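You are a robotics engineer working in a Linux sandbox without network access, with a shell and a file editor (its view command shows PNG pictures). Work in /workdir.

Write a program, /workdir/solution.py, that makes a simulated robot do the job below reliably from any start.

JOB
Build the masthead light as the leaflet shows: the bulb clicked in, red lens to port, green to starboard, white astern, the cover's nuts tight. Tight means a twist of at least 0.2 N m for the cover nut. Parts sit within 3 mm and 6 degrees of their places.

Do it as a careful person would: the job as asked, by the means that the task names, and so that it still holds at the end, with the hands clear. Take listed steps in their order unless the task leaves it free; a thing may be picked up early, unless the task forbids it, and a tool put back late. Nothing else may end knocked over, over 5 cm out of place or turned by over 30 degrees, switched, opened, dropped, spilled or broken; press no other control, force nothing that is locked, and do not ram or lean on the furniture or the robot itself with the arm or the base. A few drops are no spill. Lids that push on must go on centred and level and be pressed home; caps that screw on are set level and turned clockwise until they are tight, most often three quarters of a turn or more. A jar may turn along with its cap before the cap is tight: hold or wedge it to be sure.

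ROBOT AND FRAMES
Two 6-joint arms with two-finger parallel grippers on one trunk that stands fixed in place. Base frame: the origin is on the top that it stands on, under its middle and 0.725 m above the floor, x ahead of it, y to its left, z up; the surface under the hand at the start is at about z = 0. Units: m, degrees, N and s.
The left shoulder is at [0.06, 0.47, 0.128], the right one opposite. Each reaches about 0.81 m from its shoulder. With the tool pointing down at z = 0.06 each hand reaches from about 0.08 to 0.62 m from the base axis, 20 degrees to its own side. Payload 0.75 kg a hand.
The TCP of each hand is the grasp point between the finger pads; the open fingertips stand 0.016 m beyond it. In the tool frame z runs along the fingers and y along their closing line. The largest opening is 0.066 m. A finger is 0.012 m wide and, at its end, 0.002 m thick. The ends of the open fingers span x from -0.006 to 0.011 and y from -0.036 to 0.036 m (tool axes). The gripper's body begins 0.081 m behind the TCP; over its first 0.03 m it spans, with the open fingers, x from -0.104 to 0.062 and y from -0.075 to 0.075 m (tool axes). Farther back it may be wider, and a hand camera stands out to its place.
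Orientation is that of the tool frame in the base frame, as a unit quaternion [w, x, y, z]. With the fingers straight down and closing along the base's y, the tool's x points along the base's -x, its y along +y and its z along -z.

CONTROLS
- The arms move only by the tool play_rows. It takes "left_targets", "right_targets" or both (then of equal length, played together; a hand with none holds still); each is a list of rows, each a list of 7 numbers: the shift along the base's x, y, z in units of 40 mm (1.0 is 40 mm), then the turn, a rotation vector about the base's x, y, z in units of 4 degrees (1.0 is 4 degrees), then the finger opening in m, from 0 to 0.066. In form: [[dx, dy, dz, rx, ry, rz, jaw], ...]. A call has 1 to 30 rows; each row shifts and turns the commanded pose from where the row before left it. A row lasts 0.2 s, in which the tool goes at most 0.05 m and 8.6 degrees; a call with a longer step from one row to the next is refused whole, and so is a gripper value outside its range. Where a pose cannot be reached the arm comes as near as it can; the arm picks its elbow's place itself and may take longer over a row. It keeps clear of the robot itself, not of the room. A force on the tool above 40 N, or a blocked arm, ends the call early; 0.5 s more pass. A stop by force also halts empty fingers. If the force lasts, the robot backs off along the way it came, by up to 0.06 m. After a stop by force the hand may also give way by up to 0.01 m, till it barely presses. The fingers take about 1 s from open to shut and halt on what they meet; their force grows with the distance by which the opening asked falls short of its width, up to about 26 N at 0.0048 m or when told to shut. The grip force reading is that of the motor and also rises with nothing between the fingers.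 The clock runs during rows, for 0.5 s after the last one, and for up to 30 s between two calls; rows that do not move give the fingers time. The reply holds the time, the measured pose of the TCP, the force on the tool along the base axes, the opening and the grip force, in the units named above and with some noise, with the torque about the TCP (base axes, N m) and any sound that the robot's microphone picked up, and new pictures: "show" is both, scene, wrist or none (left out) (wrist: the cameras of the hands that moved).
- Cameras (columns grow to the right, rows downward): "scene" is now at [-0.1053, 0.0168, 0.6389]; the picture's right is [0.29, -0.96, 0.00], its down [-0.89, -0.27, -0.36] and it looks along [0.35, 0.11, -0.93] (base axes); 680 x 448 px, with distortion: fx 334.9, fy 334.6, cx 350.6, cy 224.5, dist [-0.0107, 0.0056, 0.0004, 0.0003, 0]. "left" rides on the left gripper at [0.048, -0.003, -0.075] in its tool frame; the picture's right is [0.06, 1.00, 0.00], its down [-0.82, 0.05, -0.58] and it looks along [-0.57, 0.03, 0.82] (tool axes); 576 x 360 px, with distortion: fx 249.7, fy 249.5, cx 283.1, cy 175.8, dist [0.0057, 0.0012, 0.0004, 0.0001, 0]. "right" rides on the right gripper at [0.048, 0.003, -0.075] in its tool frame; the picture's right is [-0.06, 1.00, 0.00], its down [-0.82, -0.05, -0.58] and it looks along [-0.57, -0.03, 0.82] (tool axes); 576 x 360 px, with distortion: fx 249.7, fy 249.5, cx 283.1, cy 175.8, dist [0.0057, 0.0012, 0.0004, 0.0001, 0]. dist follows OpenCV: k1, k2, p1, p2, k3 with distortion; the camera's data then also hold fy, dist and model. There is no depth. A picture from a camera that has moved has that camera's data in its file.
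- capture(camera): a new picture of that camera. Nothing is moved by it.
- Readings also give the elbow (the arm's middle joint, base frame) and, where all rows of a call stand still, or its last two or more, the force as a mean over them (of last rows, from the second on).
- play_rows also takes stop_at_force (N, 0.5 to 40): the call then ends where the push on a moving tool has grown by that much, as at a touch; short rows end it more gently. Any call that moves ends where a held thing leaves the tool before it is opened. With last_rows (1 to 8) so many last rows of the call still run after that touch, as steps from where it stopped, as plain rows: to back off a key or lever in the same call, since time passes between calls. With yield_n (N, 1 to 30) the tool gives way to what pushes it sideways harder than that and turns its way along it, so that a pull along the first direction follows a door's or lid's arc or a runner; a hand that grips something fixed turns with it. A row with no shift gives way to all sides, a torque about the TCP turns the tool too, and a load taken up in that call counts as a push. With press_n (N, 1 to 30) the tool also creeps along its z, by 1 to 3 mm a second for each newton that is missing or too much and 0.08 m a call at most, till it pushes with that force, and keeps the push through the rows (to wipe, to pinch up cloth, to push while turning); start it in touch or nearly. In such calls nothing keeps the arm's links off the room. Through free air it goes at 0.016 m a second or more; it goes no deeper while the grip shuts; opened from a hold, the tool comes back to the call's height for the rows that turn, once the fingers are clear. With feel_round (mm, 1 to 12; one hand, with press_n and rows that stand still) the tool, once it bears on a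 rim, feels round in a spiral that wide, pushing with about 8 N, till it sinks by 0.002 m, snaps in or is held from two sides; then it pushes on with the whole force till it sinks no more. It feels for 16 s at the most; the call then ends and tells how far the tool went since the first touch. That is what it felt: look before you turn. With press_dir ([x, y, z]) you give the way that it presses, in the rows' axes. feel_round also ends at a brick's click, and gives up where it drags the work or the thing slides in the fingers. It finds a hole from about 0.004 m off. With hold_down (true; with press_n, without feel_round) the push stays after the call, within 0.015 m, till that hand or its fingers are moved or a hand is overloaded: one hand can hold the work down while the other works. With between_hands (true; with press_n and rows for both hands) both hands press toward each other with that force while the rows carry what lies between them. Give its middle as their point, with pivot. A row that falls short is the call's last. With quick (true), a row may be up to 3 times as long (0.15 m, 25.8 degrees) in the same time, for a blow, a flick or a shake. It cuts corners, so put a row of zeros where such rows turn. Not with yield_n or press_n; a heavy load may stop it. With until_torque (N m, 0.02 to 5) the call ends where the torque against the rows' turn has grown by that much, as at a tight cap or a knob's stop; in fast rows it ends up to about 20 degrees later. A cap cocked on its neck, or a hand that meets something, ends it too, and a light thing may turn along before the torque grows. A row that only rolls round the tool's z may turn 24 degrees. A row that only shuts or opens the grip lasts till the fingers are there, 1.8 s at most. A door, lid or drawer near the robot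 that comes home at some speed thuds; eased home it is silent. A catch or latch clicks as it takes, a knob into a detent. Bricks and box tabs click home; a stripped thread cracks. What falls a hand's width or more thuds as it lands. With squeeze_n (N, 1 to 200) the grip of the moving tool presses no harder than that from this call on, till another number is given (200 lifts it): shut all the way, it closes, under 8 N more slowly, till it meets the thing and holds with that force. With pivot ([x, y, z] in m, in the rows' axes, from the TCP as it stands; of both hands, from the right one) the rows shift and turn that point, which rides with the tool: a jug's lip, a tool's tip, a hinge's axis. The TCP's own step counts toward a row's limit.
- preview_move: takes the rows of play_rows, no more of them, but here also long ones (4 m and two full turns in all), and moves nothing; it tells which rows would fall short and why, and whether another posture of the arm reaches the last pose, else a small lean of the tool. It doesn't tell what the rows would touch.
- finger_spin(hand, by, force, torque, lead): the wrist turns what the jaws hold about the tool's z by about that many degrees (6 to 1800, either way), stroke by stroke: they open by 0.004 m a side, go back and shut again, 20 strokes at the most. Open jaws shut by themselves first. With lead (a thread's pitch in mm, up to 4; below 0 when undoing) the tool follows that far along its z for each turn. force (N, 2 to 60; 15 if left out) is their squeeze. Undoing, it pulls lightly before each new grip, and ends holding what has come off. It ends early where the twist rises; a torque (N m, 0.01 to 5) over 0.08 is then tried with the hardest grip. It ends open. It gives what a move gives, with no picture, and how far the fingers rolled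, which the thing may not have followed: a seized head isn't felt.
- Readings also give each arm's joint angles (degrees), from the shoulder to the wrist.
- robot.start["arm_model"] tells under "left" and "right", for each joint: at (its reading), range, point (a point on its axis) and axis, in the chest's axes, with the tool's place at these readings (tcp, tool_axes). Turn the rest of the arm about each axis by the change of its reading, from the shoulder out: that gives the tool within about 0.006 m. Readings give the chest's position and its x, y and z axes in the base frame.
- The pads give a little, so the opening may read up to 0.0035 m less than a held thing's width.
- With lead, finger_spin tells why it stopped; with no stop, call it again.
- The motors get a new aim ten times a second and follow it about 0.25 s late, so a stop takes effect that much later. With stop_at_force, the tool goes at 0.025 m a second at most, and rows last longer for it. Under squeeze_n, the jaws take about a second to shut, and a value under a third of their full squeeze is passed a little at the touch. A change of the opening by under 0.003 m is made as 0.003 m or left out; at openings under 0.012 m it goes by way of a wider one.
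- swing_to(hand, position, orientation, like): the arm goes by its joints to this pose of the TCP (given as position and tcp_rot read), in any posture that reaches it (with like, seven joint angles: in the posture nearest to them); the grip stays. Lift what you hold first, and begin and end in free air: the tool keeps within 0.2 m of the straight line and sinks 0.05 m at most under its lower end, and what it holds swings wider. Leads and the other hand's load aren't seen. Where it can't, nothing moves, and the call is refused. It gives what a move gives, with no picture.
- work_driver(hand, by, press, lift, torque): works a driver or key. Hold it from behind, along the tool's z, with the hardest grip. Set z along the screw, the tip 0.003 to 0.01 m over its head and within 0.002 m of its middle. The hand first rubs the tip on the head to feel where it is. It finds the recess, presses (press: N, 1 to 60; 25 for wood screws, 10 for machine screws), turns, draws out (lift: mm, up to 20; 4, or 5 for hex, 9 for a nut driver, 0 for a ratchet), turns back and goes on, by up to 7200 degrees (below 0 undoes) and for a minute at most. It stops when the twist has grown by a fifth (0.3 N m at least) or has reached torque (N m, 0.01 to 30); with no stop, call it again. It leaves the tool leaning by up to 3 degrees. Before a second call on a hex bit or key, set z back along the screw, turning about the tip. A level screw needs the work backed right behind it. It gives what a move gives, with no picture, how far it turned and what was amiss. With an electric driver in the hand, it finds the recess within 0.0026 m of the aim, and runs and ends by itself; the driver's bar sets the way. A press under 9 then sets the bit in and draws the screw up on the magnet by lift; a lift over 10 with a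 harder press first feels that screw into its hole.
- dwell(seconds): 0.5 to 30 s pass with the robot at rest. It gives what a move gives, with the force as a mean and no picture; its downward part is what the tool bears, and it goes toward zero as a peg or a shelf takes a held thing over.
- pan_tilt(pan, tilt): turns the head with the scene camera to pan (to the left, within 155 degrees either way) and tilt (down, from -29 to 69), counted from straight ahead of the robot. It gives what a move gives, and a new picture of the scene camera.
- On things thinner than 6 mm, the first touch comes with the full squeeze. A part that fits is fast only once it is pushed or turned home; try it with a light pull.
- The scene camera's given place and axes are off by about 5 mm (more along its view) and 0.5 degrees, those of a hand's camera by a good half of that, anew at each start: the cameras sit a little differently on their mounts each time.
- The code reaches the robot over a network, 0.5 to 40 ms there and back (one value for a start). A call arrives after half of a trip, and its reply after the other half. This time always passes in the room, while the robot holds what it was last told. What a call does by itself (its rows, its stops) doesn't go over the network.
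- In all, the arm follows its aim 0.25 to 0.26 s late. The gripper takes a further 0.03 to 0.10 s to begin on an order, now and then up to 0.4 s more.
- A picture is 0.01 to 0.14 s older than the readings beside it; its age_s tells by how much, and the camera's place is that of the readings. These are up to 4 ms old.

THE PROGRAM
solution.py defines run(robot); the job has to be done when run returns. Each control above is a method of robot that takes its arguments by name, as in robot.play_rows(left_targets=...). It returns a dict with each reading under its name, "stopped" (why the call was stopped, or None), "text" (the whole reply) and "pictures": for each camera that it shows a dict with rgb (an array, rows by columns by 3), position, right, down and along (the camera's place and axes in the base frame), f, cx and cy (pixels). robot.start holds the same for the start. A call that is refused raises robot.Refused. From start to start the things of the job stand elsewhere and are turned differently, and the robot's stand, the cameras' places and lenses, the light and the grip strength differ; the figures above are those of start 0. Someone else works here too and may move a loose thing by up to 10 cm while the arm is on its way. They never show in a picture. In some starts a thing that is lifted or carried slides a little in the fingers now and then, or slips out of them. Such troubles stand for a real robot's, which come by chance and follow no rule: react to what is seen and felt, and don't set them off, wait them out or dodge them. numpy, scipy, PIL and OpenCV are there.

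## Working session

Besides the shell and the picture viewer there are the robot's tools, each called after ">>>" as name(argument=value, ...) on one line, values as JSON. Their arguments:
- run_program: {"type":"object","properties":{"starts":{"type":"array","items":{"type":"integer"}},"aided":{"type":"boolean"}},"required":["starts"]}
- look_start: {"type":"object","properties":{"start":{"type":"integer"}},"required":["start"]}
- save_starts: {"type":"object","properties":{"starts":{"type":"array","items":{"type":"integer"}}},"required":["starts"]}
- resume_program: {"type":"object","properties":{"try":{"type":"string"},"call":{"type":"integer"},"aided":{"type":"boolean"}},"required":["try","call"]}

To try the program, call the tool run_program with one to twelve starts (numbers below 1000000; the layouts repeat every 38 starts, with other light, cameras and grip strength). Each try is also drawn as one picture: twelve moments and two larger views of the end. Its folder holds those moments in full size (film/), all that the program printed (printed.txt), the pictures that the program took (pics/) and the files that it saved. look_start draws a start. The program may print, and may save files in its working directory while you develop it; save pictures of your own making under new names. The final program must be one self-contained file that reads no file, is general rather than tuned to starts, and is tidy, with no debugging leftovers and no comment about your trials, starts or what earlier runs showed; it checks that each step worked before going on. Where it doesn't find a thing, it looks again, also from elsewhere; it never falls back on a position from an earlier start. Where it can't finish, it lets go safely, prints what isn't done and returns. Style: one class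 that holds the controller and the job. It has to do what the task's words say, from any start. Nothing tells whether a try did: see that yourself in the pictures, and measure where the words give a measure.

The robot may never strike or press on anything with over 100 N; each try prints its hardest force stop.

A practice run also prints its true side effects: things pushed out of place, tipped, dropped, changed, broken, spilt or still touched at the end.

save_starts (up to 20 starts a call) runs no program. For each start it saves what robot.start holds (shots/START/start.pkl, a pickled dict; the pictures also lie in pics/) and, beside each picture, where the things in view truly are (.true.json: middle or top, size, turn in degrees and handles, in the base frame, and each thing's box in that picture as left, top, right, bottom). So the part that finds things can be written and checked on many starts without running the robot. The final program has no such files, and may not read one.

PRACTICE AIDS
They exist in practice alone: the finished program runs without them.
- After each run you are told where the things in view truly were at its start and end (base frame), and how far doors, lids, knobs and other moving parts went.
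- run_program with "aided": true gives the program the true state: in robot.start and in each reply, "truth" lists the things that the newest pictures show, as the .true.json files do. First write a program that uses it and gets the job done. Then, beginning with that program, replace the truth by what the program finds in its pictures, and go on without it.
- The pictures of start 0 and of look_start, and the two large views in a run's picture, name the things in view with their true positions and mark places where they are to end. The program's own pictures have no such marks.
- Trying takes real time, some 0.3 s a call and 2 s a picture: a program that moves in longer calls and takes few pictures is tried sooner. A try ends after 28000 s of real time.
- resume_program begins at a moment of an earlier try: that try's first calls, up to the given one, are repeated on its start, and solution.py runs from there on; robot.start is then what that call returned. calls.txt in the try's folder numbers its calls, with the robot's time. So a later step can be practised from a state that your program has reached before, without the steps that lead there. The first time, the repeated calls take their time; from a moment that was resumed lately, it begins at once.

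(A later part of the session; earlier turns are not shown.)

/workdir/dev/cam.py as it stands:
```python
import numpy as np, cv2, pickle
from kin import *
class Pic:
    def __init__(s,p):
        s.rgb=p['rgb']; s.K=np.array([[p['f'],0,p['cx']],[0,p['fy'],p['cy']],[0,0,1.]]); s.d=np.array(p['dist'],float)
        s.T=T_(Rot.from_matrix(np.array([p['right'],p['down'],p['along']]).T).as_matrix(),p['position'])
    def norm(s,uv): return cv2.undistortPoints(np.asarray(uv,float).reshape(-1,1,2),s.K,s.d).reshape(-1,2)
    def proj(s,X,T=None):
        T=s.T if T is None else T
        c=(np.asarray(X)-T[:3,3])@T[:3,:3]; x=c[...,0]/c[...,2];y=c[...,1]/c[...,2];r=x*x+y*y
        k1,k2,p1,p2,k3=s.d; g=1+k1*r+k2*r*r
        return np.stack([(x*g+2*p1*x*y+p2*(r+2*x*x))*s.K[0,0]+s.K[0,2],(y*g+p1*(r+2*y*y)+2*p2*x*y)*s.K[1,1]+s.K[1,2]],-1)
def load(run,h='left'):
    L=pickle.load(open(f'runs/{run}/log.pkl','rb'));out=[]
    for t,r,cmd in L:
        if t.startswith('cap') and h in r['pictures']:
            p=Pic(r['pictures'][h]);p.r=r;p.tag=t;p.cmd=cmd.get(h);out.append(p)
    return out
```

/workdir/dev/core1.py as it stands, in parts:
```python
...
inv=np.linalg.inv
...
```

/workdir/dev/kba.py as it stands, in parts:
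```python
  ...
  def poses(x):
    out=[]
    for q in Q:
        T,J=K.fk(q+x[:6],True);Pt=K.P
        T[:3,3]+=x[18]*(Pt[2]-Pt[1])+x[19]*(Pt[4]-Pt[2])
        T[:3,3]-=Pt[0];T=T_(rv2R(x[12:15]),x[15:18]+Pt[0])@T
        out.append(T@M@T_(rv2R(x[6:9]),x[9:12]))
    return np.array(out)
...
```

View /workdir/view/m2.png

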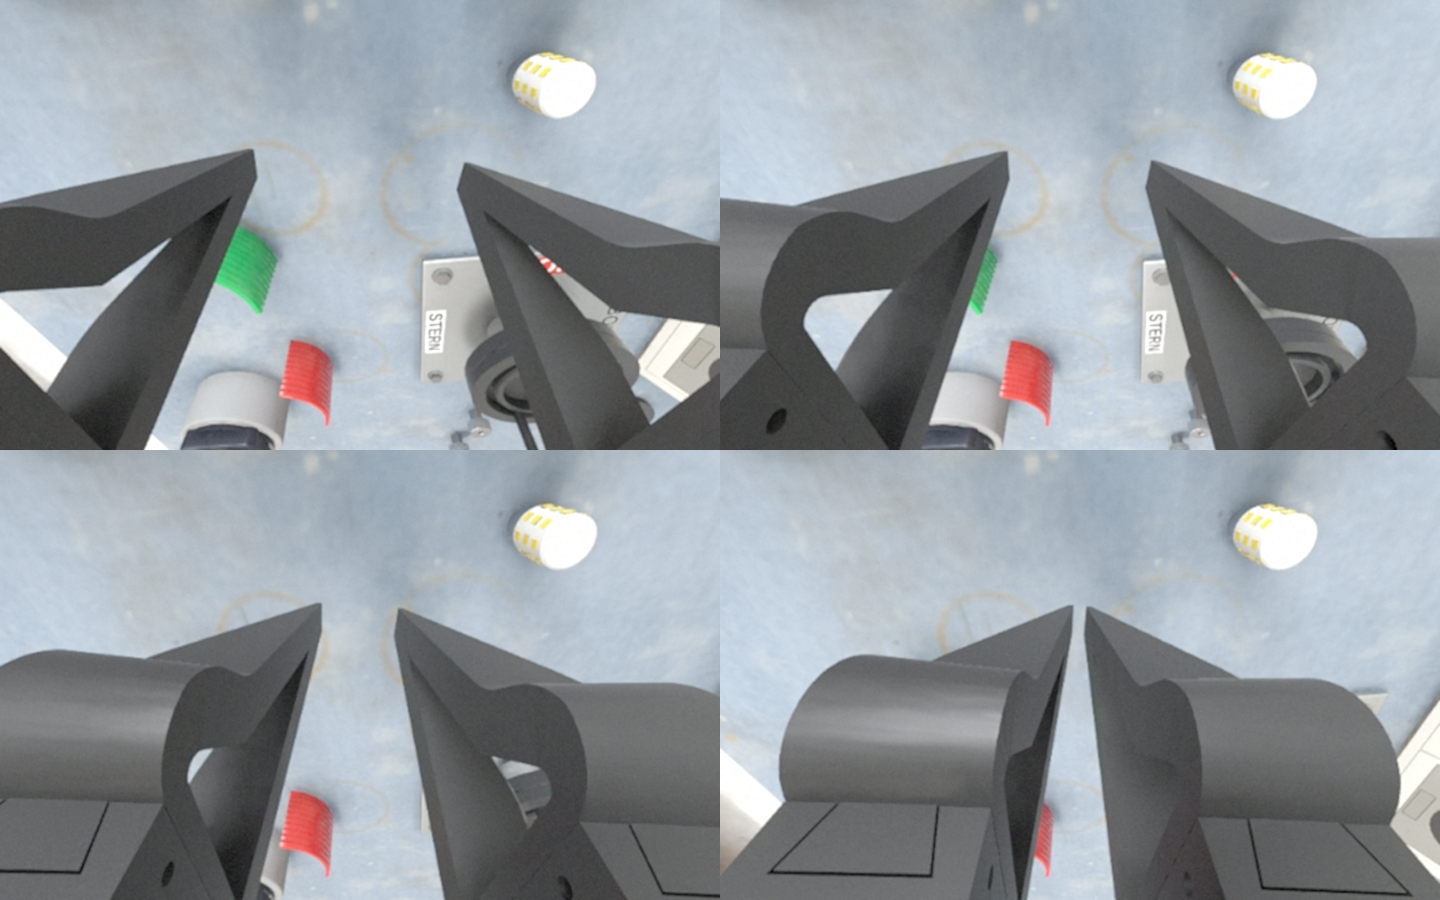

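```bash
cd /workdir && python - <<'E'
import sys;sys.path.insert(0,'dev')
from cam import *
rows=[]
ims=[pickle.load(open(f'shots/{s}/start.pkl','rb'))['pictures']['scene']['rgb'][y:y+180,230:518] for s,y in((7,150),(9,140),(37,100))]
ims=[cv2.resize(i,None,fx=2,fy=2,interpolation=cv2.INTER_CUBIC) for i in ims]+[cv2.imread('runs/007_start0/pics/%s_left.png'%k)[...,::-1] for k in ('289','242')]
for im in ims:
    l=np.log(cv2.GaussianBlur(im.astype(np.float32),(0,0),1)+12)
    b=l[...,2]-l[...,0];L=l.mean(2)
    cm=lambda a,lo,hi:cv2.applyColorMap((np.clip((a-lo)/(hi-lo),0,1)*255).astype(np.uint8),cv2.COLORMAP_TURBO)
    rows.append(np.hstack([im[...,::-1],cm(b,-.15,.45),cm(L,3.5,5.6)]))
cv2.imwrite('view/m.png',cv2.resize(np.vstack(rows),None,fx=.85,fy=.85,interpolation=cv2.INTER_AREA))
E
```

```text
(no output)
```

View /workdir/view/m.png

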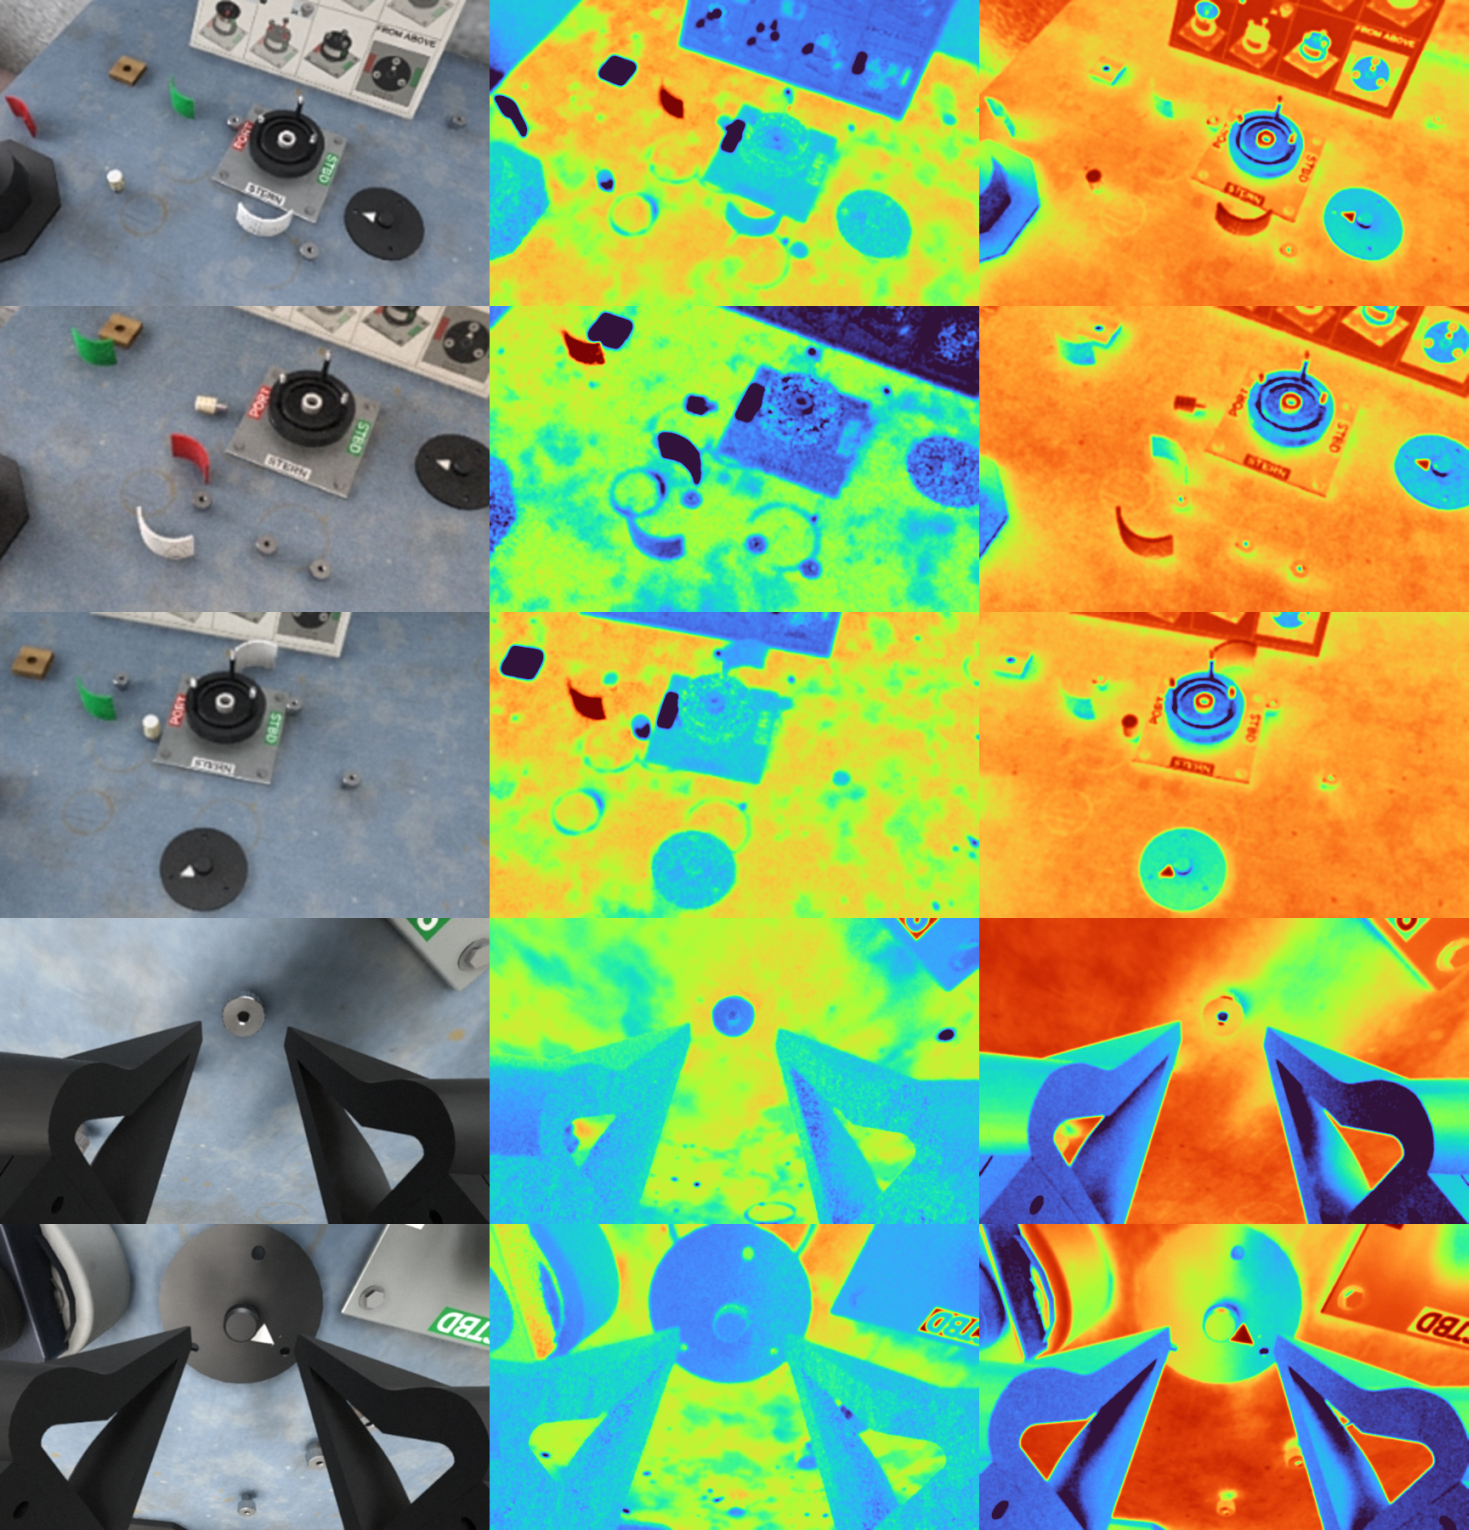

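```bash
mkdir -p /workdir/src && cd /workdir && cat > src/a_base.py <<'E'
"""Builds the masthead light: bulb, red, green and white lens, cover, three nuts.

The scene camera finds the parts. Each arm calibrates itself on the table's
texture and measures a part with its hand camera before and after gripping it.
The arm nearer to the light builds; parts that it cannot take upright are first
moved to a free spot. Lengths are in metres and angles in radians; poses are
4 x 4 matrices.
"""
from itertools import combinations
from types import SimpleNamespace as Record

import cv2
import numpy as np
from numpy.linalg import inv, norm
from scipy import ndimage
from scipy.spatial.transform import Rotation

MM = 0.001
DEG = np.pi / 180
UP = np.array([0.0, 0.0, 1.0])


# ------------------------------------------------------------------ geometry

def pose(turn=(0, 0, 0), place=(0, 0, 0)):
    """Pose from a rotation vector and a position."""
    matrix = np.eye(4)
    matrix[:3, :3] = cv2.Rodrigues(np.array(turn, float))[0]
    matrix[:3, 3] = place
    return matrix


def about_y(angle):
    return pose((0, angle, 0))


def about_z(angle):
    return pose((0, 0, angle))


def shift(x=0.0, y=0.0, z=0.0):
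    return pose(place=(x, y, z))


def nudge(step):
    """Pose from six numbers: a shift, then a rotation vector."""
    return pose(step[3:], step[:3])


def difference(goal, start):
    """Shift and rotation vector, in the outer axes, from one pose to another."""
    turn = Rotation.from_matrix(goal[:3, :3] @ start[:3, :3].T).as_rotvec()
    return np.r_[goal[:3, 3] - start[:3, 3], turn]


def apply(matrix, points):
    return points @ matrix[:3, :3].T + matrix[:3, 3]


def tilt(matrix):
    """Angle between a pose's z axis and the vertical."""
    return np.arccos(np.clip(matrix[2, 2], -1, 1))


def ramp(values, zero, one):
    return np.clip((values - zero) / (one - zero), 0, 1)


def around(count):
    return np.arange(count) * 2 * np.pi / count


def arc(radius, angles):
    return radius * np.c_[np.cos(angles), np.sin(angles)]


def circle(radius, centre=(0, 0)):
    return arc(radius, around(24 + int(radius))) + centre


def rectangle(x0, x1, y0, y1):
    return np.array([(x0, y0), (x1, y0), (x1, y1), (x0, y1)])


def prism(outline, low, high):
    """Lower and upper rim of an upright solid; outline anticlockwise, in mm."""
    return np.array([[(x, y, z) for x, y in outline] for z in (low, high)]) * MM

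E
cat > src/b_parts.py <<'E'

# --------------------------------------------------------------------- parts
# cues:  colours in which a solid stands out from what is around it
# edges: solids whose edges are fitted to close pictures
# rests: poses in which the part can lie on the table, upright first

POSTS = arc(42.5, np.array([0, -112.5, 112.5]) * DEG)
PLATE = prism(rectangle(-85, 85, -85, 85), 0, 5)
DISH = prism(circle(57), 37.5, 58)
LIGHT = Record(
    name="light", radius=0.085, round=False, rests=[np.eye(4)],
    solids=[PLATE, DISH] + [prism(circle(4, post), 58, 116) for post in POSTS],
    cues=[("plain", [PLATE]), ("dark", [DISH]),
          ("red", [prism(rectangle(-18, 42, 63, 81), 5, 5)]),
          ("green", [prism(rectangle(-18, 42, -81, -63), 5, 5)])],
    edges=[prism(rectangle(-84.5, 84.5, -84.5, 84.5), 4, 4), prism(circle(12.3), 62, 62)])


def lens(colour, half_angle, bearing):
    angles = np.linspace(-half_angle, half_angle, 13) * DEG
    outline = np.r_[arc(44.5, angles), arc(40.5, angles[::-1])] - (42.5, 0)
    wall = prism(outline, 0, 50)
    cues = [(colour, [wall])]
    if colour == "white":
        cues = [("plain", [wall]), ("bright", [prism(outline, 40, 50)])]
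    return Record(name=colour + " lens", radius=0.04, round=False, rests=[np.eye(4)],
                  solids=[wall], cues=cues, edges=[wall])


BULB_BODY = prism(circle(10.2), 18, 44)
BULB_FOOT = prism(circle(7.5), 0, 18)
BULB = Record(
    name="bulb", radius=0.016, round=True,
    rests=[np.eye(4), shift(-0.028, 0, 0.0103) @ about_y(90 * DEG)],
    solids=[BULB_BODY, BULB_FOOT], edges=[BULB_BODY],
    cues=[("plain", [BULB_BODY, BULB_FOOT]), ("bright", [BULB_BODY]), ("yellow", [prism(circle(10.2), 20, 42)])])

COVER_DISC = prism(circle(57), 0, 6)
ARROW = prism([(14, -8), (30, 0), (14, 8)], 6, 6)
COVER = Record(
    name="cover", radius=0.057, round=False, rests=[np.eye(4)],
    solids=[COVER_DISC, prism(circle(12), 6, 19)], edges=[COVER_DISC, ARROW],
    cues=[("plain", [COVER_DISC]), ("dark", [COVER_DISC]), ("bright", [ARROW])])

NUT_HEAD = prism(circle(12.2), 11, 23)
NUT_NECK = prism(circle(7), 0, 11)
NUT_HOLE = prism(circle(3.3), 23, 23)
NUT = Record(
    name="nut", radius=0.014, round=True, rests=[np.eye(4)],
    solids=[NUT_HEAD, NUT_NECK], edges=[NUT_HEAD, NUT_HOLE],
    cues=[("plain", [NUT_HEAD]), ("dark", [NUT_HOLE])])

RED, GREEN, WHITE = lens("red", 48.8, 56.25), lens("green", 48.8, -56.25), lens("white", 60, 180)

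E
cat > src/c_vision.py <<'E'

# -------------------------------------------------------------------- vision
# A plan is a picture redrawn on a grid in the table's plane.

CELL = 0.002
CORNER = np.array([-0.06, -0.56])
GRID = np.dstack(np.meshgrid(CORNER[0] + CELL * np.arange(400),
                             CORNER[1] + CELL * np.arange(610), 0.0))


def project(picture, points):
    local = apply(inv(picture.pose), points)
    x, y = (local[..., i] / np.maximum(local[..., 2], 1e-3) for i in (0, 1))
    k1, k2, p1, p2 = picture.distortion[:4]
    square = np.minimum(x * x + y * y, 4)
    gain = 1 + k1 * square + k2 * square ** 2 + 2 * p1 * y + 2 * p2 * x
    bent = np.stack([x * gain + p2 * square, y * gain + p1 * square], -1)
    return bent * picture.focal + picture.centre


def sample(image, pixels):
    return cv2.remap(image, pixels.astype(np.float32), None, cv2.INTER_LINEAR,
                     borderMode=cv2.BORDER_REPLICATE)


def finger_section(z):
    """Half width and thickness of a finger at a height in the tool frame."""
    taper = min(0.47 * (0.016 - z), 0.03)
    return 0.006 + taper, 0.003 + taper


def in_sight(picture, points):
    """Which points lie inside the picture and not behind a finger."""
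    pixels = project(picture, points)
    seen = np.all((pixels > 3) & (pixels < np.array(picture.image.shape[1::-1]) - 4), -1)
    if picture.arm:
        eye = apply(inv(picture.tool), picture.pose[:3, 3])
        rays = apply(inv(picture.tool), points[seen]) - eye
        free = np.ones(len(rays), bool)
        for z in np.linspace(0.018, -0.06, 20):
            share = (z - eye[2]) / np.maximum(rays[:, 2], 1e-6)
            x, y = (eye[:2] + share[:, None] * rays[:, :2]).T
            half, thick = finger_section(z)
            depth = abs(y) - picture.width / 2
            free &= (share > 1) | (abs(x - PAD_X) > half + MM) | (depth < 0) | (depth > thick + MM)
        seen[seen] = free
    return seen


def to_cells(points):
    return (points[..., :2] - CORNER) / CELL


def cast(picture, points):
    """Where the camera sees points against the table."""
    eye = picture.pose[:3, 3]
    return eye + (points - eye) * eye[2] / np.maximum(eye[2] - points[..., 2:], 0.01)


def draw(rims, size=GRID.shape[:2]):
    """Silhouette of solids whose rims are given in cells."""
    mask = np.zeros(size, np.uint8)
    for low, high in (np.round(rim * 16).astype(np.int32) for rim in rims):
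        sides = np.stack([low, high, np.roll(high, 1, 0), np.roll(low, 1, 0)], 1)
        for face in (low, high, *sides):
            cv2.fillPoly(mask, [face], 1, shift=4)
    return mask


def silhouette(picture, kind, where):
    return draw([to_cells(cast(picture, apply(where, solid))) for solid in kind.solids])


def disc(radius):
    return cv2.getStructuringElement(cv2.MORPH_ELLIPSE, (2 * round(radius / CELL) + 1,) * 2)


def blur(image, sigma):
    return cv2.GaussianBlur(image.astype(np.float32), (0, 0), sigma)


def make_plan(picture):
    """Colour maps of a picture, relative to the table's own colour."""
    seen = in_sight(picture, GRID)
    red, green, blue = cv2.split(sample(blur(picture.image, 0.5), project(picture, GRID)))
    level = (red + green + blue) / 3
    table = seen & (blue - red >= np.percentile((blue - red)[seen], 60))
    warm, lime = (tone - np.median(tone[table]) for tone in (red - blue, green - (red + blue) / 2))
    maps = {"plain": ramp(warm, 0.10, 0.21), "red": ramp(red - green, 0.25, 0.55),
            "green": ramp(lime, 0.10, 0.30), "yellow": 4 * ramp(warm, 0.30, 0.50) * (lime > 0),
            "bright": level / 0.35, "dark": -level / 0.35}
    return Record(picture=picture, seen=seen, maps=maps)


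def match(plan, kind, rest, near, reach):
    """Best score and pose of a part, turned as given, within reach of a point."""
    where = shift(*near) @ rest
    steps = round(reach / CELL)
    score = 1.0
    for colour, solids in kind.cues:
        rims = [to_cells(cast(plan.picture, apply(where, solid))) for solid in solids]
        low = np.floor(np.hstack(rims).min((0, 1))) - 4
        size = (np.ceil(np.hstack(rims).max((0, 1))) - low + 5).astype(int)
        fine = draw([(rim - low) * 3 + 1 for rim in rims], size[::-1] * 3).astype(np.float32)
        inside = cv2.resize(fine, size, interpolation=cv2.INTER_AREA)
        outside = cv2.dilate(inside, disc(0.006)) - inside
        window = [cv2.getRectSubPix(image, size + 2 * steps, low + (size - 1) / 2)
                  for image in (plan.maps[colour], plan.seen.view(np.uint8))]
        values, seen = window[0], window[1].astype(np.float32)
        means, shares = [], []
        for mask in (inside, outside):
            shares.append(cv2.matchTemplate(seen, mask / mask.sum(), cv2.TM_CCORR))
            means.append(cv2.matchTemplate(values * seen, mask / mask.sum(), cv2.TM_CCORR)
                         / np.maximum(shares[-1], 1e-3))
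        score *= ramp(means[0] - means[1], 0, 1) * ramp(np.minimum(*shares), 0.15, 0.7)
    row, column = np.unravel_index(score.argmax(), score.shape)
    return (score.max() ** (1 / len(kind.cues)),
            shift((column - steps) * CELL, (row - steps) * CELL) @ where)


def locate(plan, kind, near, reach):
    """The best sighting of a part near a point, in any of its resting poses."""
    found = []
    for index, rest in enumerate(kind.rests):
        symmetric = kind.round and abs(rest[2, 2]) > 0.99
        spot, span, yaws = near, reach, around(1 if symmetric else 18)
        for spread in (10, 6, 2):
            tries = [(*match(plan, kind, about_z(yaw) @ rest, spot, span), yaw) for yaw in yaws]
            score, where, yaw = max(tries, key=lambda entry: entry[0])
            spot, span = (where @ inv(rest))[:2, 3], 0.01
            yaws = [yaw] if symmetric else yaw + np.arange(-2, 3) * spread * DEG
        found.append(Record(kind=kind, rest=index, pose=where, spot=spot, score=score))
    return max(found, key=lambda part: part.score - 0.03 * bool(part.rest))


def detect(plan, kind, least):
    """Sightings of a kind of part anywhere in a plan, best first."""
    colour = plan.maps[kind.cues[0][0]] * plan.seen
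    sigma = 0.45 * kind.radius / CELL
    blobs = blur(colour, sigma) - blur(colour, 2 * sigma)
    peaks = (blobs == cv2.dilate(blobs, disc(kind.radius))) & (blobs > 0.05)
    seeds = GRID[peaks][np.argsort(-blobs[peaks])][:30 if kind.round else 8]
    found = []
    for part in sorted((locate(plan, kind, seed[:2], 0.02 + kind.radius / 2) for seed in seeds),
                       key=lambda part: -part.score):
        if part.score > least and all(norm(part.spot - other.spot) > 0.02 for other in found):
            found.append(part)
    return found

PAD_X = 0.0022
E
cat > tools/lib.py <<'E'
import glob,sys,types
def load():
    m=types.ModuleType('sol');exec(compile(''.join(open(f).read() for f in sorted(glob.glob('/workdir/src/*.py'))),'sol','exec'),m.__dict__);return m
E
cat > tools/t_scene.py <<'E'
import sys,json,pickle,time;sys.path.insert(0,'tools')
import lib;S=lib.load();globals().update({k:v for k,v in S.__dict__.items() if k[0]!='_'})
def pic(p):
    T=np.eye(4);T[:3,:3]=Rotation.from_matrix(np.array([p['right'],p['down'],p['along']]).T).as_matrix();T[:3,3]=p['position']
    return Record(image=np.log(p['rgb'].astype(np.float32)+12),pose=T,focal=np.array([p['f'],p['fy']]),centre=np.array([p['cx'],p['cy']])-.5,distortion=p['dist'],arm=None)
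for s in map(int,sys.argv[1:]):
    d=pickle.load(open(f'shots/{s}/start.pkl','rb'));tr=json.load(open(f'shots/{s}/pics/000_scene.true.json'))['things']
    t0=time.time();p=pic(d['pictures']['scene']);plan=make_plan(p)
    L=detect(plan,LIGHT,.2);l=L[0];o='%d L(%.0f %.0f %.0f) %.2f/%.2f'%(s,*l.spot*1e3,np.arctan2(l.pose[1,0],l.pose[0,0])/DEG,l.score,L[1].score if L[1:] else 0)
    plan.seen&=cv2.dilate(silhouette(p,LIGHT,l.pose),disc(.002))==0
    for k,n in((COVER,'light cover'),(RED,'red lens'),(GREEN,'green lens'),(BULB,'led bulb'),(WHITE,'white lens'),(NUT,'cover nut')):
        F=detect(plan,k,.1);T=[t for t in tr if t['name']==n];o+=' |'+k.name[0];hit=[]
        for t in T:
            f=[f for f in F if norm(f.spot-t['centre'][:2])<.025]
            if f:
                f=f[0];hit.append(f);o+=' %.2f'%f.score+'L'*f.rest
                if not k.round:o+='(%d)'%((np.arctan2(f.pose[1,0],f.pose[0,0])/DEG-t['yaw']-90*(k is COVER)+180)%360-180)
            else:o+=' MISS'
        r=[f for f in F if not any(f is h for h in hit)]
        if r:o+='/%.2f'%r[0].score+('@%.0f,%.0f'%tuple(r[0].spot*100) if r[0].score>.45 else '')
        for f in hit: plan.seen&=cv2.dilate(silhouette(p,k,f.pose),disc(.002))==0
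        if k is COVER:
            big=cv2.morphologyEx((plan.seen&(blur(plan.maps['plain']+plan.maps['green'],1.5)>.5)).astype(np.uint8),cv2.MORPH_OPEN,disc(.034));plan.seen&=cv2.dilate(big,disc(.004))==0
    print(o,'%.1fs'%(time.time()-t0))
E
(python tools/t_scene.py $(seq 0 19) > /tmp/a &  python tools/t_scene.py $(seq 20 39) > /tmp/b; wait; cat /tmp/a /tmp/b)
```

```text
0 L(278 96 0) 0.68/0.00 |c 0.87(1)/0.51@46,8 |r 0.87(3) |g 0.83(3) |b 0.80/0.67@34,41 |w MISS/0.52@21,-46 |n 0.71 0.70 0.65/0.50@4,1 6.8s
1 L(386 102 0) 0.63/0.00 |c 0.87(0)/0.64@26,51 |r 0.88(3) |g 0.67(-7) |b 0.62/0.58@45,42 |w 0.66(6)/0.53@33,-46 |n 0.69 0.78 0.74/0.46@5,-2 6.6s
2 L(326 58 0) 0.71/0.00 |c 0.86(-10)/0.52@56,3 |r 0.87(1) |g 0.76(0) |b 0.55/0.63@39,38 |w 0.81(3)/0.51@28,-49 |n 0.80 0.74 0.50/0.48@3,-1 6.7s
3 L(370 100 0) 0.70/0.00 |c 0.90(-4)/0.54@42,42 |r 0.83(-3) |g 0.69(2) |b 0.84/0.66@44,42 |w 0.72(0)/0.50@31,-46 |n 0.73 0.70 0.69/0.59@13,60 7.3s
4 L(332 56 0) 0.61/0.00 |c 0.94(-2)/0.56@39,37 |r 0.88(0) |g 0.84(0) |b 0.88/0.68@40,37 |w MISS/0.54@29,-50 |n 0.71 0.75 0.67/0.50@4,-1 7.6s
5 L(384 100 0) 0.61/0.00 |c 0.92(0)/0.50@29,37 |r 0.89(0) |g 0.75(-5) |b 0.71/0.63@45,42 |w 0.83(1)/0.55@32,-47 |n 0.60 0.71 0.74/0.46@-6,15 8.9s
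6 L(342 44 0) 0.58/0.00 |c 0.89(-11)/0.50@58,-6 |r 0.87(-2) |g 0.78(-2) |b MISS/0.68@30,37 |w 0.70(0)/0.51@30,36 |n 0.62 0.62 0.61/0.47@5,-2 6.9s
7 L(334 102 0) 0.61/0.00 |c 0.91(-13)/0.50@15,-45 |r 0.83(2) |g 0.66(8) |b 0.73/0.63@40,42 |w 0.78(-1)/0.53@27,-46 |n 0.60 0.43 0.78/0.53@4,-2 6.9s
8 L(380 96 0) 0.66/0.00 |c 0.89(21)/0.50@63,-13 |r 0.78(1) |g 0.82(4) |b 0.78/0.36 |w 0.59(-3)/0.57@32,-46 |n 0.61 0.70 0.59/0.56@4,-2 6.5s
9 L(378 96 0) 0.68/0.00 |c 0.91(9)/0.57@41,42 |r 0.84(5) |g 0.73(7) |b 0.83L/0.63@44,41 |w 0.73(2)/0.49@31,-41 |n 0.73 0.78 0.78/0.55@4,-2 6.7s
10 L(330 56 0) 0.69/0.00 |c 0.95(-14)/0.50@56,-3 |r 0.90(1) |g 0.80(-5) |b 0.88/0.67@40,37 |w 0.83(0)/0.53@26,-50 |n 0.68 0.76 0.65/0.56@4,2 7.1s
11 L(334 50 0) 0.67/0.00 |c 0.90(1)/0.51@54,-21 |r 0.85(0) |g 0.72(0) |b 0.70/0.65@40,37 |w 0.62(-1)/0.55@30,-51 |n 0.78 0.64 0.67/0.51@5,-2 7.6s
12 L(280 102 0) 0.69/0.00 |c 0.90(7)/0.52@33,41 |r 0.87(-2) |g 0.85(-4) |b 0.84/0.69@35,42 |w 0.83(-1)/0.58@18,-42 |n 0.78 0.88 0.79/0.53@4,-2 8.4s
13 L(328 110 0) 0.63/0.00 |c 0.88(-30)/0.50@58,-1 |r 0.81(2) |g 0.79(-1) |b 0.87/0.63@40,42 |w 0.80(2)/0.51@26,-44 |n 0.62 0.70 0.72/0.57@4,-1 7.8s
14 L(332 46 0) 0.62/0.00 |c 0.88(-1)/0.50@37,15 |r 0.85(0) |g 0.74(-6) |b 0.75L/0.59@40,37 |w MISS/0.57@23,-48 |n 0.78 0.69 0.69/0.52@4,-2 7.7s
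15 L(322 50 0) 0.74/0.00 |c 0.89(-21)/0.52@51,-14 |r 0.88(2) |g 0.71(-1) |b 0.79/0.66@39,36 |w 0.78(4)/0.41 |n 0.69 0.73 0.79/0.54@4,-2 8.2s
16 L(334 100 0) 0.59/0.00 |c 0.84(-5)/0.50@56,-5 |r 0.89(-1) |g 0.76(-1) |b 0.83/0.65@40,42 |w 0.80(1)/0.51@27,-46 |n 0.76 0.73 0.58/0.52@4,-1 8.0s
17 L(320 46 0) 0.60/0.00 |c 0.89(0)/0.46@56,-15 |r 0.85(-1) |g 0.79(0) |b 0.59/0.65@38,36 |w 0.71(0)/0.57@22,-47 |n 0.49 0.60 0.54/0.51@3,-2 7.6s
18 L(326 40 0) 0.66/0.00 |c 0.89(-12)/0.51@58,-7 |r 0.88(0) |g 0.79(1) |b 0.85/0.62@39,35 |w MISS/0.46@23,-48 |n 0.61 0.78 0.82/0.48@4,-2 7.5s
19 L(280 104 0) 0.66/0.00 |c 0.90(-10)/0.52@33,42 |r 0.85(-3) |g 0.74(1) |b 0.85/0.66@35,42 |w 0.81(3)/0.57@21,-45 |n 0.78 0.78 0.82/0.53@4,-1 7.8s
20 L(280 104 0) 0.65/0.00 |c 0.85(1)/0.53@33,43 |r 0.88(-3) |g 0.78(-3) |b 0.82/0.66@35,43 |w 0.77(-3)/0.55@21,-46 |n 0.72 0.82 0.71/0.46@4,2 6.8s
21 L(276 96 0) 0.57/0.00 |c 0.88(5)/0.57@47,-5 |r 0.87(0) |g 0.76(4) |b 0.68/0.63@34,41 |w 0.67(2)/0.53@18,-42 |n 0.66 0.47 0.76/0.54@4,-2 7.1s
22 L(330 150 0) 0.58/0.00 |c 0.85(0)/0.49@38,47 |r 0.81(3) |g 0.79(5) |b 0.83/0.62@39,47 |w MISS/0.51@27,-40 |n 0.77 0.75 0.76/0.67@29,-52 7.2s
23 L(338 50 0) 0.66/0.00 |c 0.89(0)/0.51@60,-14 |r 0.81(-1) |g 0.70(-1) |b 0.79/0.62@41,37 |w 0.87(0)/0.63@23,-47 |n 0.69 0.74 0.72/0.54@4,-1 7.4s
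24 L(280 102 0) 0.69/0.00 |c 0.89(-7)/0.51@53,5 |r 0.86(2) |g 0.80(-4) |b 0.73/0.66@35,42 |w 0.78(4)/0.52@21,-45 |n 0.72 0.74 0.81/0.57@4,-1 6.8s
25 L(334 98 0) 0.63/0.00 |c 0.86(-23)/0.52@25,46 |r 0.89(1) |g 0.78(-5) |b 0.71/0.62@40,41 |w 0.65(-2)/0.50@26,-46 |n 0.73 0.69 0.82/0.52@4,-2 7.5s
26 L(314 96 0) 0.64/0.00 |c 0.87(-22)/0.52@54,-13 |r 0.81(-1) |g 0.83(-3) |b 0.77/0.65@38,41 |w 0.71(-3)/0.54@24,-45 |n 0.74 0.72 0.75/0.48@3,-2 6.7s
27 L(370 96 0) 0.69/0.00 |c 0.89(-15)/0.51@63,-1 |r 0.91(-3) |g 0.76(6) |b 0.87/0.65@44,41 |w 0.90(1)/0.53@31,-45 |n 0.67 0.81 0.64/0.57@4,-2 6.9s
28 L(336 52 0) 0.65/0.00 |c 0.91(10)/0.57@26,34 |r 0.89(1) |g 0.78(6) |b 0.81/0.63@40,37 |w 0.75(1)/0.52@27,-50 |n 0.57 0.73 MISS/0.53@5,-1 6.8s
29 L(318 56 0) 0.70/0.00 |c 0.91(-5)/0.51@37,36 |r 0.85(2) |g 0.80(-4) |b 0.76/0.63@38,37 |w 0.82(5)/0.55@25,-50 |n 0.73 0.76 0.68/0.50@3,-1 6.8s
30 L(332 54 0) 0.61/0.00 |c 0.89(17)/0.50@39,37 |r 0.86(0) |g 0.72(-2) |b 0.75/0.64@40,37 |w 0.58(-2)/0.56@29,-50 |n 0.71 0.67 0.75/0.51@4,-1 7.3s
31 L(330 58 0) 0.70/0.00 |c 0.87(0)/0.47@38,38 |r 0.87(-1) |g 0.77(5) |b 0.79/0.64@40,37 |w 0.77(-1)/0.48@28,-49 |n 0.61 0.60 0.73/0.48@4,-1 7.5s
32 L(326 96 0) 0.60/0.00 |c 0.89(6)/0.52@15,-49 |r 0.88(0) |g 0.66(11) |b 0.61/0.63@39,41 |w MISS/0.51@26,-47 |n 0.72 0.72 0.70/0.51@3,-2 7.6s
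33 L(348 52 0) 0.54/0.00 |c 0.92(-11)/0.52@41,38 |r 0.83(0) |g MISS/0.71@27,45 |b MISS/0.79@48,33 |w MISS/0.73@44,20 |n 0.84 0.59 0.78/0.52@5,-2 8.8s
34 L(334 56 0) 0.71/0.00 |c 0.89(4)/0.57@38,37 |r 0.88(-3) |g 0.73(-5) |b 0.64L/0.70@40,37 |w 0.68(0)/0.52@27,-50 |n 0.64 0.73 0.64/0.57@5,-1 8.1s
35 L(326 46 0) 0.70/0.00 |c 0.88(4)/0.52@56,-13 |r 0.87(-3) |g 0.81(0) |b 0.80/0.64@39,36 |w 0.65(-1)/0.56@28,-51 |n 0.80 0.72 0.59/0.50@4,-2 7.8s
36 L(386 46 0) 0.56/0.00 |c 0.86(12)/0.61@75,-23 |r 0.81(0) |g 0.71(1) |b 0.85L/0.63@45,36 |w MISS/0.46@-1,-5 |n 0.56 0.42 0.81/0.38 7.8s
37 L(392 98 0) 0.62/0.00 |c 0.91(-2)/0.48@45,41 |r 0.88(0) |g 0.72(8) |b 0.82/0.61@46,42 |w MISS/0.55@33,-46 |n 0.47 0.55 0.65/0.48@5,-2 7.8s
38 L(282 102 0) 0.60/0.00 |c 0.84(1)/0.48@46,9 |r 0.84(3) |g 0.85(3) |b 0.83/0.65@35,42 |w MISS/0.53@21,-46 |n 0.73 0.70 0.70/0.49@4,-1 7.8s
39 L(382 94 0) 0.64/0.21 |c 0.89(0)/0.64@26,50 |r 0.88(3) |g 0.71(-7) |b 0.75/0.62@45,41 |w 0.78(0)/0.48@31,-41 |n 0.73 0.79 0.78/0.48@4,-2 8.2s
```

```bash
cd /workdir && cat > src/d_arm.py <<'E'

# ----------------------------------------------------------------------- arm

UPPER_ARM = np.array([0.0595, 0.0, 0.3])
FOREARM = 0.3
HAND = 0.1997
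JOINT_LOW = np.array([-170, -100, 27, -80, -100, -168]) * DEG
JOINT_HIGH = np.array([170, 67, 170, 80, 122, 168]) * DEG


def make_arm(side):
    sign = -1 if side == "left" else 1
    return Record(side=side, signs=np.array([sign, 1, 1, sign, 1, sign]),
                  shoulder=shift(0.06, -sign * 0.47, 0.128), offsets=np.zeros(6),
                  foot=np.eye(4), mount=np.eye(4), calibrated=False)


def forward(arm, joints):
    """Tool pose as the robot reckons it from its joint angles."""
    q = joints * arm.signs
    return (arm.shoulder @ about_z(q[0]) @ about_y(q[1]) @ pose((0, q[2], 0), UPPER_ARM)
            @ pose(q[3] * UP, FOREARM * UP) @ about_y(q[4]) @ pose(q[5] * UP, HAND * UP))


def wrist_of(arm, tool):
    return tool[:3, 3] - HAND * tool[:3, 2] - arm.shoulder[:3, 3]


def backward(arm, tool):
    """Inverse of forward; a pose out of reach gives the stretched arm."""
    wrist = wrist_of(arm, tool)
    upper, crank = norm(UPPER_ARM), np.arctan2(UPPER_ARM[0], UPPER_ARM[2])
    bend = np.arccos(np.clip((wrist @ wrist - upper ** 2 - FOREARM ** 2) / (2 * upper * FOREARM), -1, 1))
    waist = np.arctan2(wrist[1], wrist[0])
    lift = (np.arctan2(norm(wrist[:2]), wrist[2])
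            - np.arctan2(FOREARM * np.sin(bend), upper + FOREARM * np.cos(bend)))
    rest = (about_z(waist) @ about_y(lift + bend))[:3, :3].T @ tool[:3, :3]
    flip = 1 if rest[0, 2] >= 0 else -1
    return arm.signs * [waist, lift - crank, bend + crank,
                        np.arctan2(flip * rest[1, 2], flip * rest[0, 2]), flip * tilt(rest),
                        np.arctan2(flip * rest[2, 1], -flip * rest[2, 0])]


def true_pose(arm, joints):
    return arm.foot @ forward(arm, joints + arm.offsets)


def joints_for(arm, tool):
    return backward(arm, inv(arm.foot) @ tool) - arm.offsets


# --------------------------------------------------------------- calibration

# Expected size of the errors of the joints, the camera's mount and the foot.
ARM_DOUBT = np.r_[np.array([1, 1, 1, 2, 4, 4]) * DEG, [3 * MM] * 3, [0.35 * DEG] * 3,
                  np.array([15, 15, 4]) * MM, np.array([0.4, 0.4, 0.01]) * DEG]
HAND_VIEW_DOUBT = np.r_[[0.2 * MM] * 3, [0.04 * DEG] * 3]
SCENE_VIEW_DOUBT = np.r_[[7 * MM] * 3, [0.7 * DEG] * 3]


def table_features(picture, covered):
    """Places and descriptors of spots in the table's texture."""
    plan = make_plan(picture)
    things = blur(plan.maps["plain"] + plan.maps["green"], 2) > 0.8
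    free = cv2.erode((plan.seen & ~things & (covered == 0)).view(np.uint8), disc(0.006))
    x, y, width, height = cv2.boundingRect(free)
    if min(width, height) < 10:
        return np.zeros((0, 3)), None
    fine = np.dstack(np.meshgrid(np.arange(2 * width), np.arange(2 * height), 0)) * CELL / 2 + GRID[y, x]
    red = sample(blur(picture.image[..., 0], 0.7), project(picture, fine))
    mask = cv2.resize(free[y:y + height, x:x + width], None, fx=2, fy=2)
    red = (red - blur(red * mask, 12) / (blur(mask, 12) + 1e-6)) * mask
    texture = np.clip(128 + 800 * red, 0, 255).astype(np.uint8)
    spots, codes = cv2.SIFT_create(contrastThreshold=0.012, enable_precise_upscale=True).detectAndCompute(
        texture, cv2.erode(mask, disc(0.008)))
    if len(spots) < 10:
        return np.zeros((0, 3)), None
    places = np.array([(*spot.pt, 0) for spot in spots]) * CELL / 2 + GRID[y, x]
    return places, np.sqrt(codes / codes.sum(1, keepdims=True))


def pair_up(first, second):
    """Places of the same table spots in two pictures."""
    (here, codes), (there, others) = first, second
    if len(here) and len(there):
        distance = np.sqrt(np.maximum(2 - 2 * codes @ others.T, 0))
        best = distance.argmin(1)
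        nearest = np.partition(distance, 1)
        good = (nearest[:, 0] < 0.85 * nearest[:, 1]) & (norm(here - there[best], axis=1) < 0.08)
        good &= distance.argmin(0)[best] == np.arange(len(best))
        here, there = here[good], there[best[good]]
        if len(here) >= 12:
            _, agree = cv2.findHomography(here[:, :2] / MM, there[:, :2] / MM, cv2.RANSAC, 2.0)
            if agree is not None and agree.sum() >= 12:
                return np.stack([here, there], 1)[agree.ravel() > 0]
    return np.zeros((0, 2, 3))


def calibrate(arm, pictures, scene, light):
    """Fits an arm's errors so that all pictures agree on the table's texture.

    Sets the arm's errors and the pictures' poses; returns how many spots agree
    in each picture, the scene's last.
    """
    views = pictures + [scene]
    features = [table_features(view, silhouette(view, LIGHT, light)) for view in views]
    pairs = {(i, j): pair_up(features[i], features[j]) for i, j in combinations(range(len(views)), 2)}
    index = np.repeat(list(pairs), [len(places) for places in pairs.values()], axis=0)
    start = np.array([view.pose for view in views])
    rays = np.einsum("npji,npj->npi", start[index, :3, :3], np.vstack(list(pairs.values())) - start[index, :3, 3])
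    noise = np.where(index[:, 1] == len(pictures), 1.5 * MM, 0.6 * MM)

    def poses(errors):
        arm.offsets, arm.mount = errors[:6], nudge(errors[6:12])
        arm.foot = arm.shoulder @ nudge(errors[12:18]) @ inv(arm.shoulder)
        result = [true_pose(arm, view.joints) @ arm.camera @ arm.mount for view in pictures] + [start[-1]]
        return np.array([view @ nudge(own) for view, own in zip(result, errors[18:].reshape(-1, 6))])

    def gaps(errors):
        cameras = poses(errors)[index]
        sight = np.einsum("npij,npj->npi", cameras[..., :3, :3], rays)
        places = cameras[..., :2, 3] - sight[..., :2] * cameras[..., 2:3, 3] / sight[..., 2:]
        return (places[:, 0] - places[:, 1]) / noise[:, None]

    doubt = np.r_[ARM_DOUBT, np.tile(HAND_VIEW_DOUBT, len(pictures)), scene.doubt]
    scaled = np.zeros(len(doubt))
    for tolerance in (30, 10, 4, 2, 1, 1):
        gap = gaps(scaled * doubt)
        weight = 1 / np.sqrt(1 + (norm(gap, axis=1, keepdims=True) / tolerance) ** 2)
        slopes = np.array([((gaps((scaled + 1e-3 * step) * doubt) - gap) * weight).ravel() / 1e-3
                           for step in np.eye(len(doubt))])
        scaled -= np.linalg.solve(slopes @ slopes.T + np.eye(len(doubt)), slopes @ (gap * weight).ravel() + scaled)
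    for view, fitted in zip(views, poses(scaled * doubt)):
        view.pose = fitted
    agree = norm(gaps(scaled * doubt), axis=1) < 2
    arm.dbg = (scaled * doubt, np.sqrt(np.diag(inv(slopes @ slopes.T + np.eye(len(doubt))))) * doubt, np.median(norm(gap, axis=1)))
    return np.bincount(index[agree].ravel(), minlength=len(views))
E
python - <<'E'
import re
s=open('/workdir/src/c_vision.py').read()
s=s.replace('''        eye = apply(inv(picture.tool), picture.pose[:3, 3])
        rays = apply(inv(picture.tool), points[seen]) - eye
''','''        camera = picture.arm.camera @ picture.arm.mount
        eye = camera[:3, 3]
        rays = apply(camera @ inv(picture.pose), points[seen]) - eye
''')
open('/workdir/src/c_vision.py','w').write(s)
E
cat > tools/old.py <<'E'
import sys,json,pickle,time;sys.path.insert(0,'tools')
import lib;S=lib.load();globals().update({k:v for k,v in S.__dict__.items() if k[0]!='_'})
np.set_printoptions(precision=2,suppress=True,linewidth=200)
def pic(p,arm=None):
    T=np.eye(4);T[:3,:3]=Rotation.from_matrix(np.array([p['right'],p['down'],p['along']]).T).as_matrix();T[:3,3]=p['position']
    r=Record(rgb=p['rgb'],image=np.log(p['rgb'].astype(np.float32)+12),pose=T,focal=np.array([p['f'],p['fy']]),centre=np.array([p['cx'],p['cy']])-.5,distortion=p['dist'],arm=arm)
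    if arm: r.joints=backward(arm,T@inv(arm.camera));r.pose=true_pose(arm,r.joints)@arm.camera@arm.mount
    return r
def tool(r,h):
    T=np.eye(4);w,x,y,z=r[h+'_tcp_rot'];T[:3,:3]=Rotation.from_quat([x,y,z,w]).as_matrix();T[:3,3]=r[h+'_position'];return T
def newarm(s,h='left'):
    st=pickle.load(open(f'shots/{s}/start.pkl','rb'));a=make_arm(h);a.camera=inv(tool(st,h))@pic(st['pictures'][h]).pose;return a,st
def pics(run,a):
    out=[];w=.066
    for e in pickle.load(open(f'runs/{run}/log.pkl','rb')):
        w=e[1].get(a.side+'_grip_width',w)
        if e[0].startswith('cap') and a.side in e[1]['pictures']: p=pic(e[1]['pictures'][a.side],a);p.width=w;p.tag=e[0];p.truth=e[1].get('truth');out.append(p)
    return out
E
python - <<'E'
import sys;sys.path.insert(0,'tools')
from old import *
for s in (0,38):
  for sel in (slice(0,51,5),slice(1,51,5),slice(2,51,5),slice(0,51,2)):
    a,st=newarm(s);P=pics(f'005_start{s}',a)
    sc=pic(st['pictures']['scene']);sc.doubt=SCENE_VIEW_DOUBT;t0=time.time()
    n=calibrate(a,P[sel],sc,shift(.28,.1));x,sd,m=a.dbg;u=np.r_[[DEG]*6,[MM]*3,[DEG]*3,[MM]*3,[DEG]*3]
    print(n,'%.2f %.1fs'%(m,time.time()-t0));print('  ',x[:18]/u,x[-6:]/u[-6:])
  print(' sd',sd[:18]/u);pickle.dump(a,open(f'/tmp/arm{s}.pkl','wb'))
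print(st['pictures']['left']['position'],st['pictures']['left']['right'],a.camera*1e3)
E
```

```text
[  0  31  77   0 289 286 320 112  56  32  47 180] 1.07 5.7s
   [ 0.01  0.28 -0.41 -0.02 -3.34  2.93 -1.2   0.37 -0.18  0.55 -0.25 -0.19 -9.03 -0.82  0.26  0.2  -0.15 -0.  ] [ 0.41 -3.48 -3.62  0.16 -0.28  0.26]
[  5 433 101 136 466 510 487 482 143  23 200] 1.38 4.7s
   [  0.21   1.15  -0.39  -0.03  -3.62   2.97  -1.07   0.09   0.65   0.47  -0.3   -0.23 -10.63   4.75   3.53  -0.12  -0.31  -0.  ] [ 1.67 -1.18  2.23  0.36 -0.75  0.41]
[ 19 263  35  38 292 294 210 153  22   0 130] 1.45 4.0s
   [-0.12  0.38 -0.55  0.08 -3.29  2.63 -0.68  0.7  -0.61  0.5  -0.31 -0.24 -8.98 -0.1   0.25  0.32 -0.1   0.  ] [ 0.56 -2.4  -0.99  0.32 -0.38  0.38]
[  46  116  204  878  513  251  112   49  268   48  996 1019  924 1090 1068 1220  701  361 1042  467  181   33  258  172   52  117  480] 1.35 14.7s
   [  0.08   0.64  -0.72   0.01  -3.23   2.87  -0.8    0.42  -0.02   0.53  -0.3   -0.23 -10.94   0.15  -0.38   0.07  -0.18  -0.  ] [ 0.73 -3.51 -2.77  0.06 -0.37  0.38]
 sd [0.45 0.09 0.07 0.03 0.06 0.35 0.31 0.28 0.34 0.03 0.2  0.29 7.01 6.48 0.56 0.07 0.05 0.01]
[  0   0  33   0 100 113 104  26  26   0   0 112] 1.30 5.9s
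   [  0.52   0.02   0.11   0.12  -3.55   2.82   1.42   2.9    2.49   0.24   0.05  -0.01 -11.8    5.59  -0.97   0.16  -0.07  -0.  ] [ 1.46  2.58  9.02 -0.47 -0.54  0.31]
[  0 164  48  18 163 182 166 186  67   0 154] 1.45 5.8s
   [  0.41   0.68  -0.36  -0.06  -3.68   2.97   0.57   0.23   5.19   0.05   0.14   0.06 -16.92   3.22   2.02  -0.06  -0.    -0.  ] [ 1.05  1.24  9.03 -0.64 -0.3   0.31]
[  0  79  21   0  97 100  57  24   0   0  74] 1.49 5.1s
   [  0.5    0.33   0.26   0.09  -4.17   2.98   0.65   2.91   3.87  -0.     0.02  -0.02 -19.41   2.03  -2.6    0.1    0.03  -0.  ] [ 0.84  3.36 13.66 -0.82 -0.2   0.24]
[  8   0   0 313 185  79  36   0   6   0 323 293 334 324 292 437 230 117 377 177  71   9  66  23  10  12 308] 1.66 16.5s
   [  0.19   0.82  -0.47   0.02  -3.54   2.69   1.09   1.35   4.26   0.07   0.09   0.02 -14.36   2.62   0.66  -0.16  -0.25  -0.  ] [ 0.87  1.65  8.67 -0.36 -0.15  0.3 ]
 sd [0.51 0.14 0.12 0.04 0.12 0.35 0.35 0.61 0.79 0.04 0.2  0.28 7.22 6.54 1.23 0.11 0.08 0.01]
[0.25 0.46 0.34] [-0.06  1.    0.  ] [[  60.3  -816.8  -573.76   48.  ]
 [ 998.18   50.32   33.26   -2.89]
 [   1.71 -574.72  818.35  -75.44]
 [   0.      0.      0.   1000.  ]]
```

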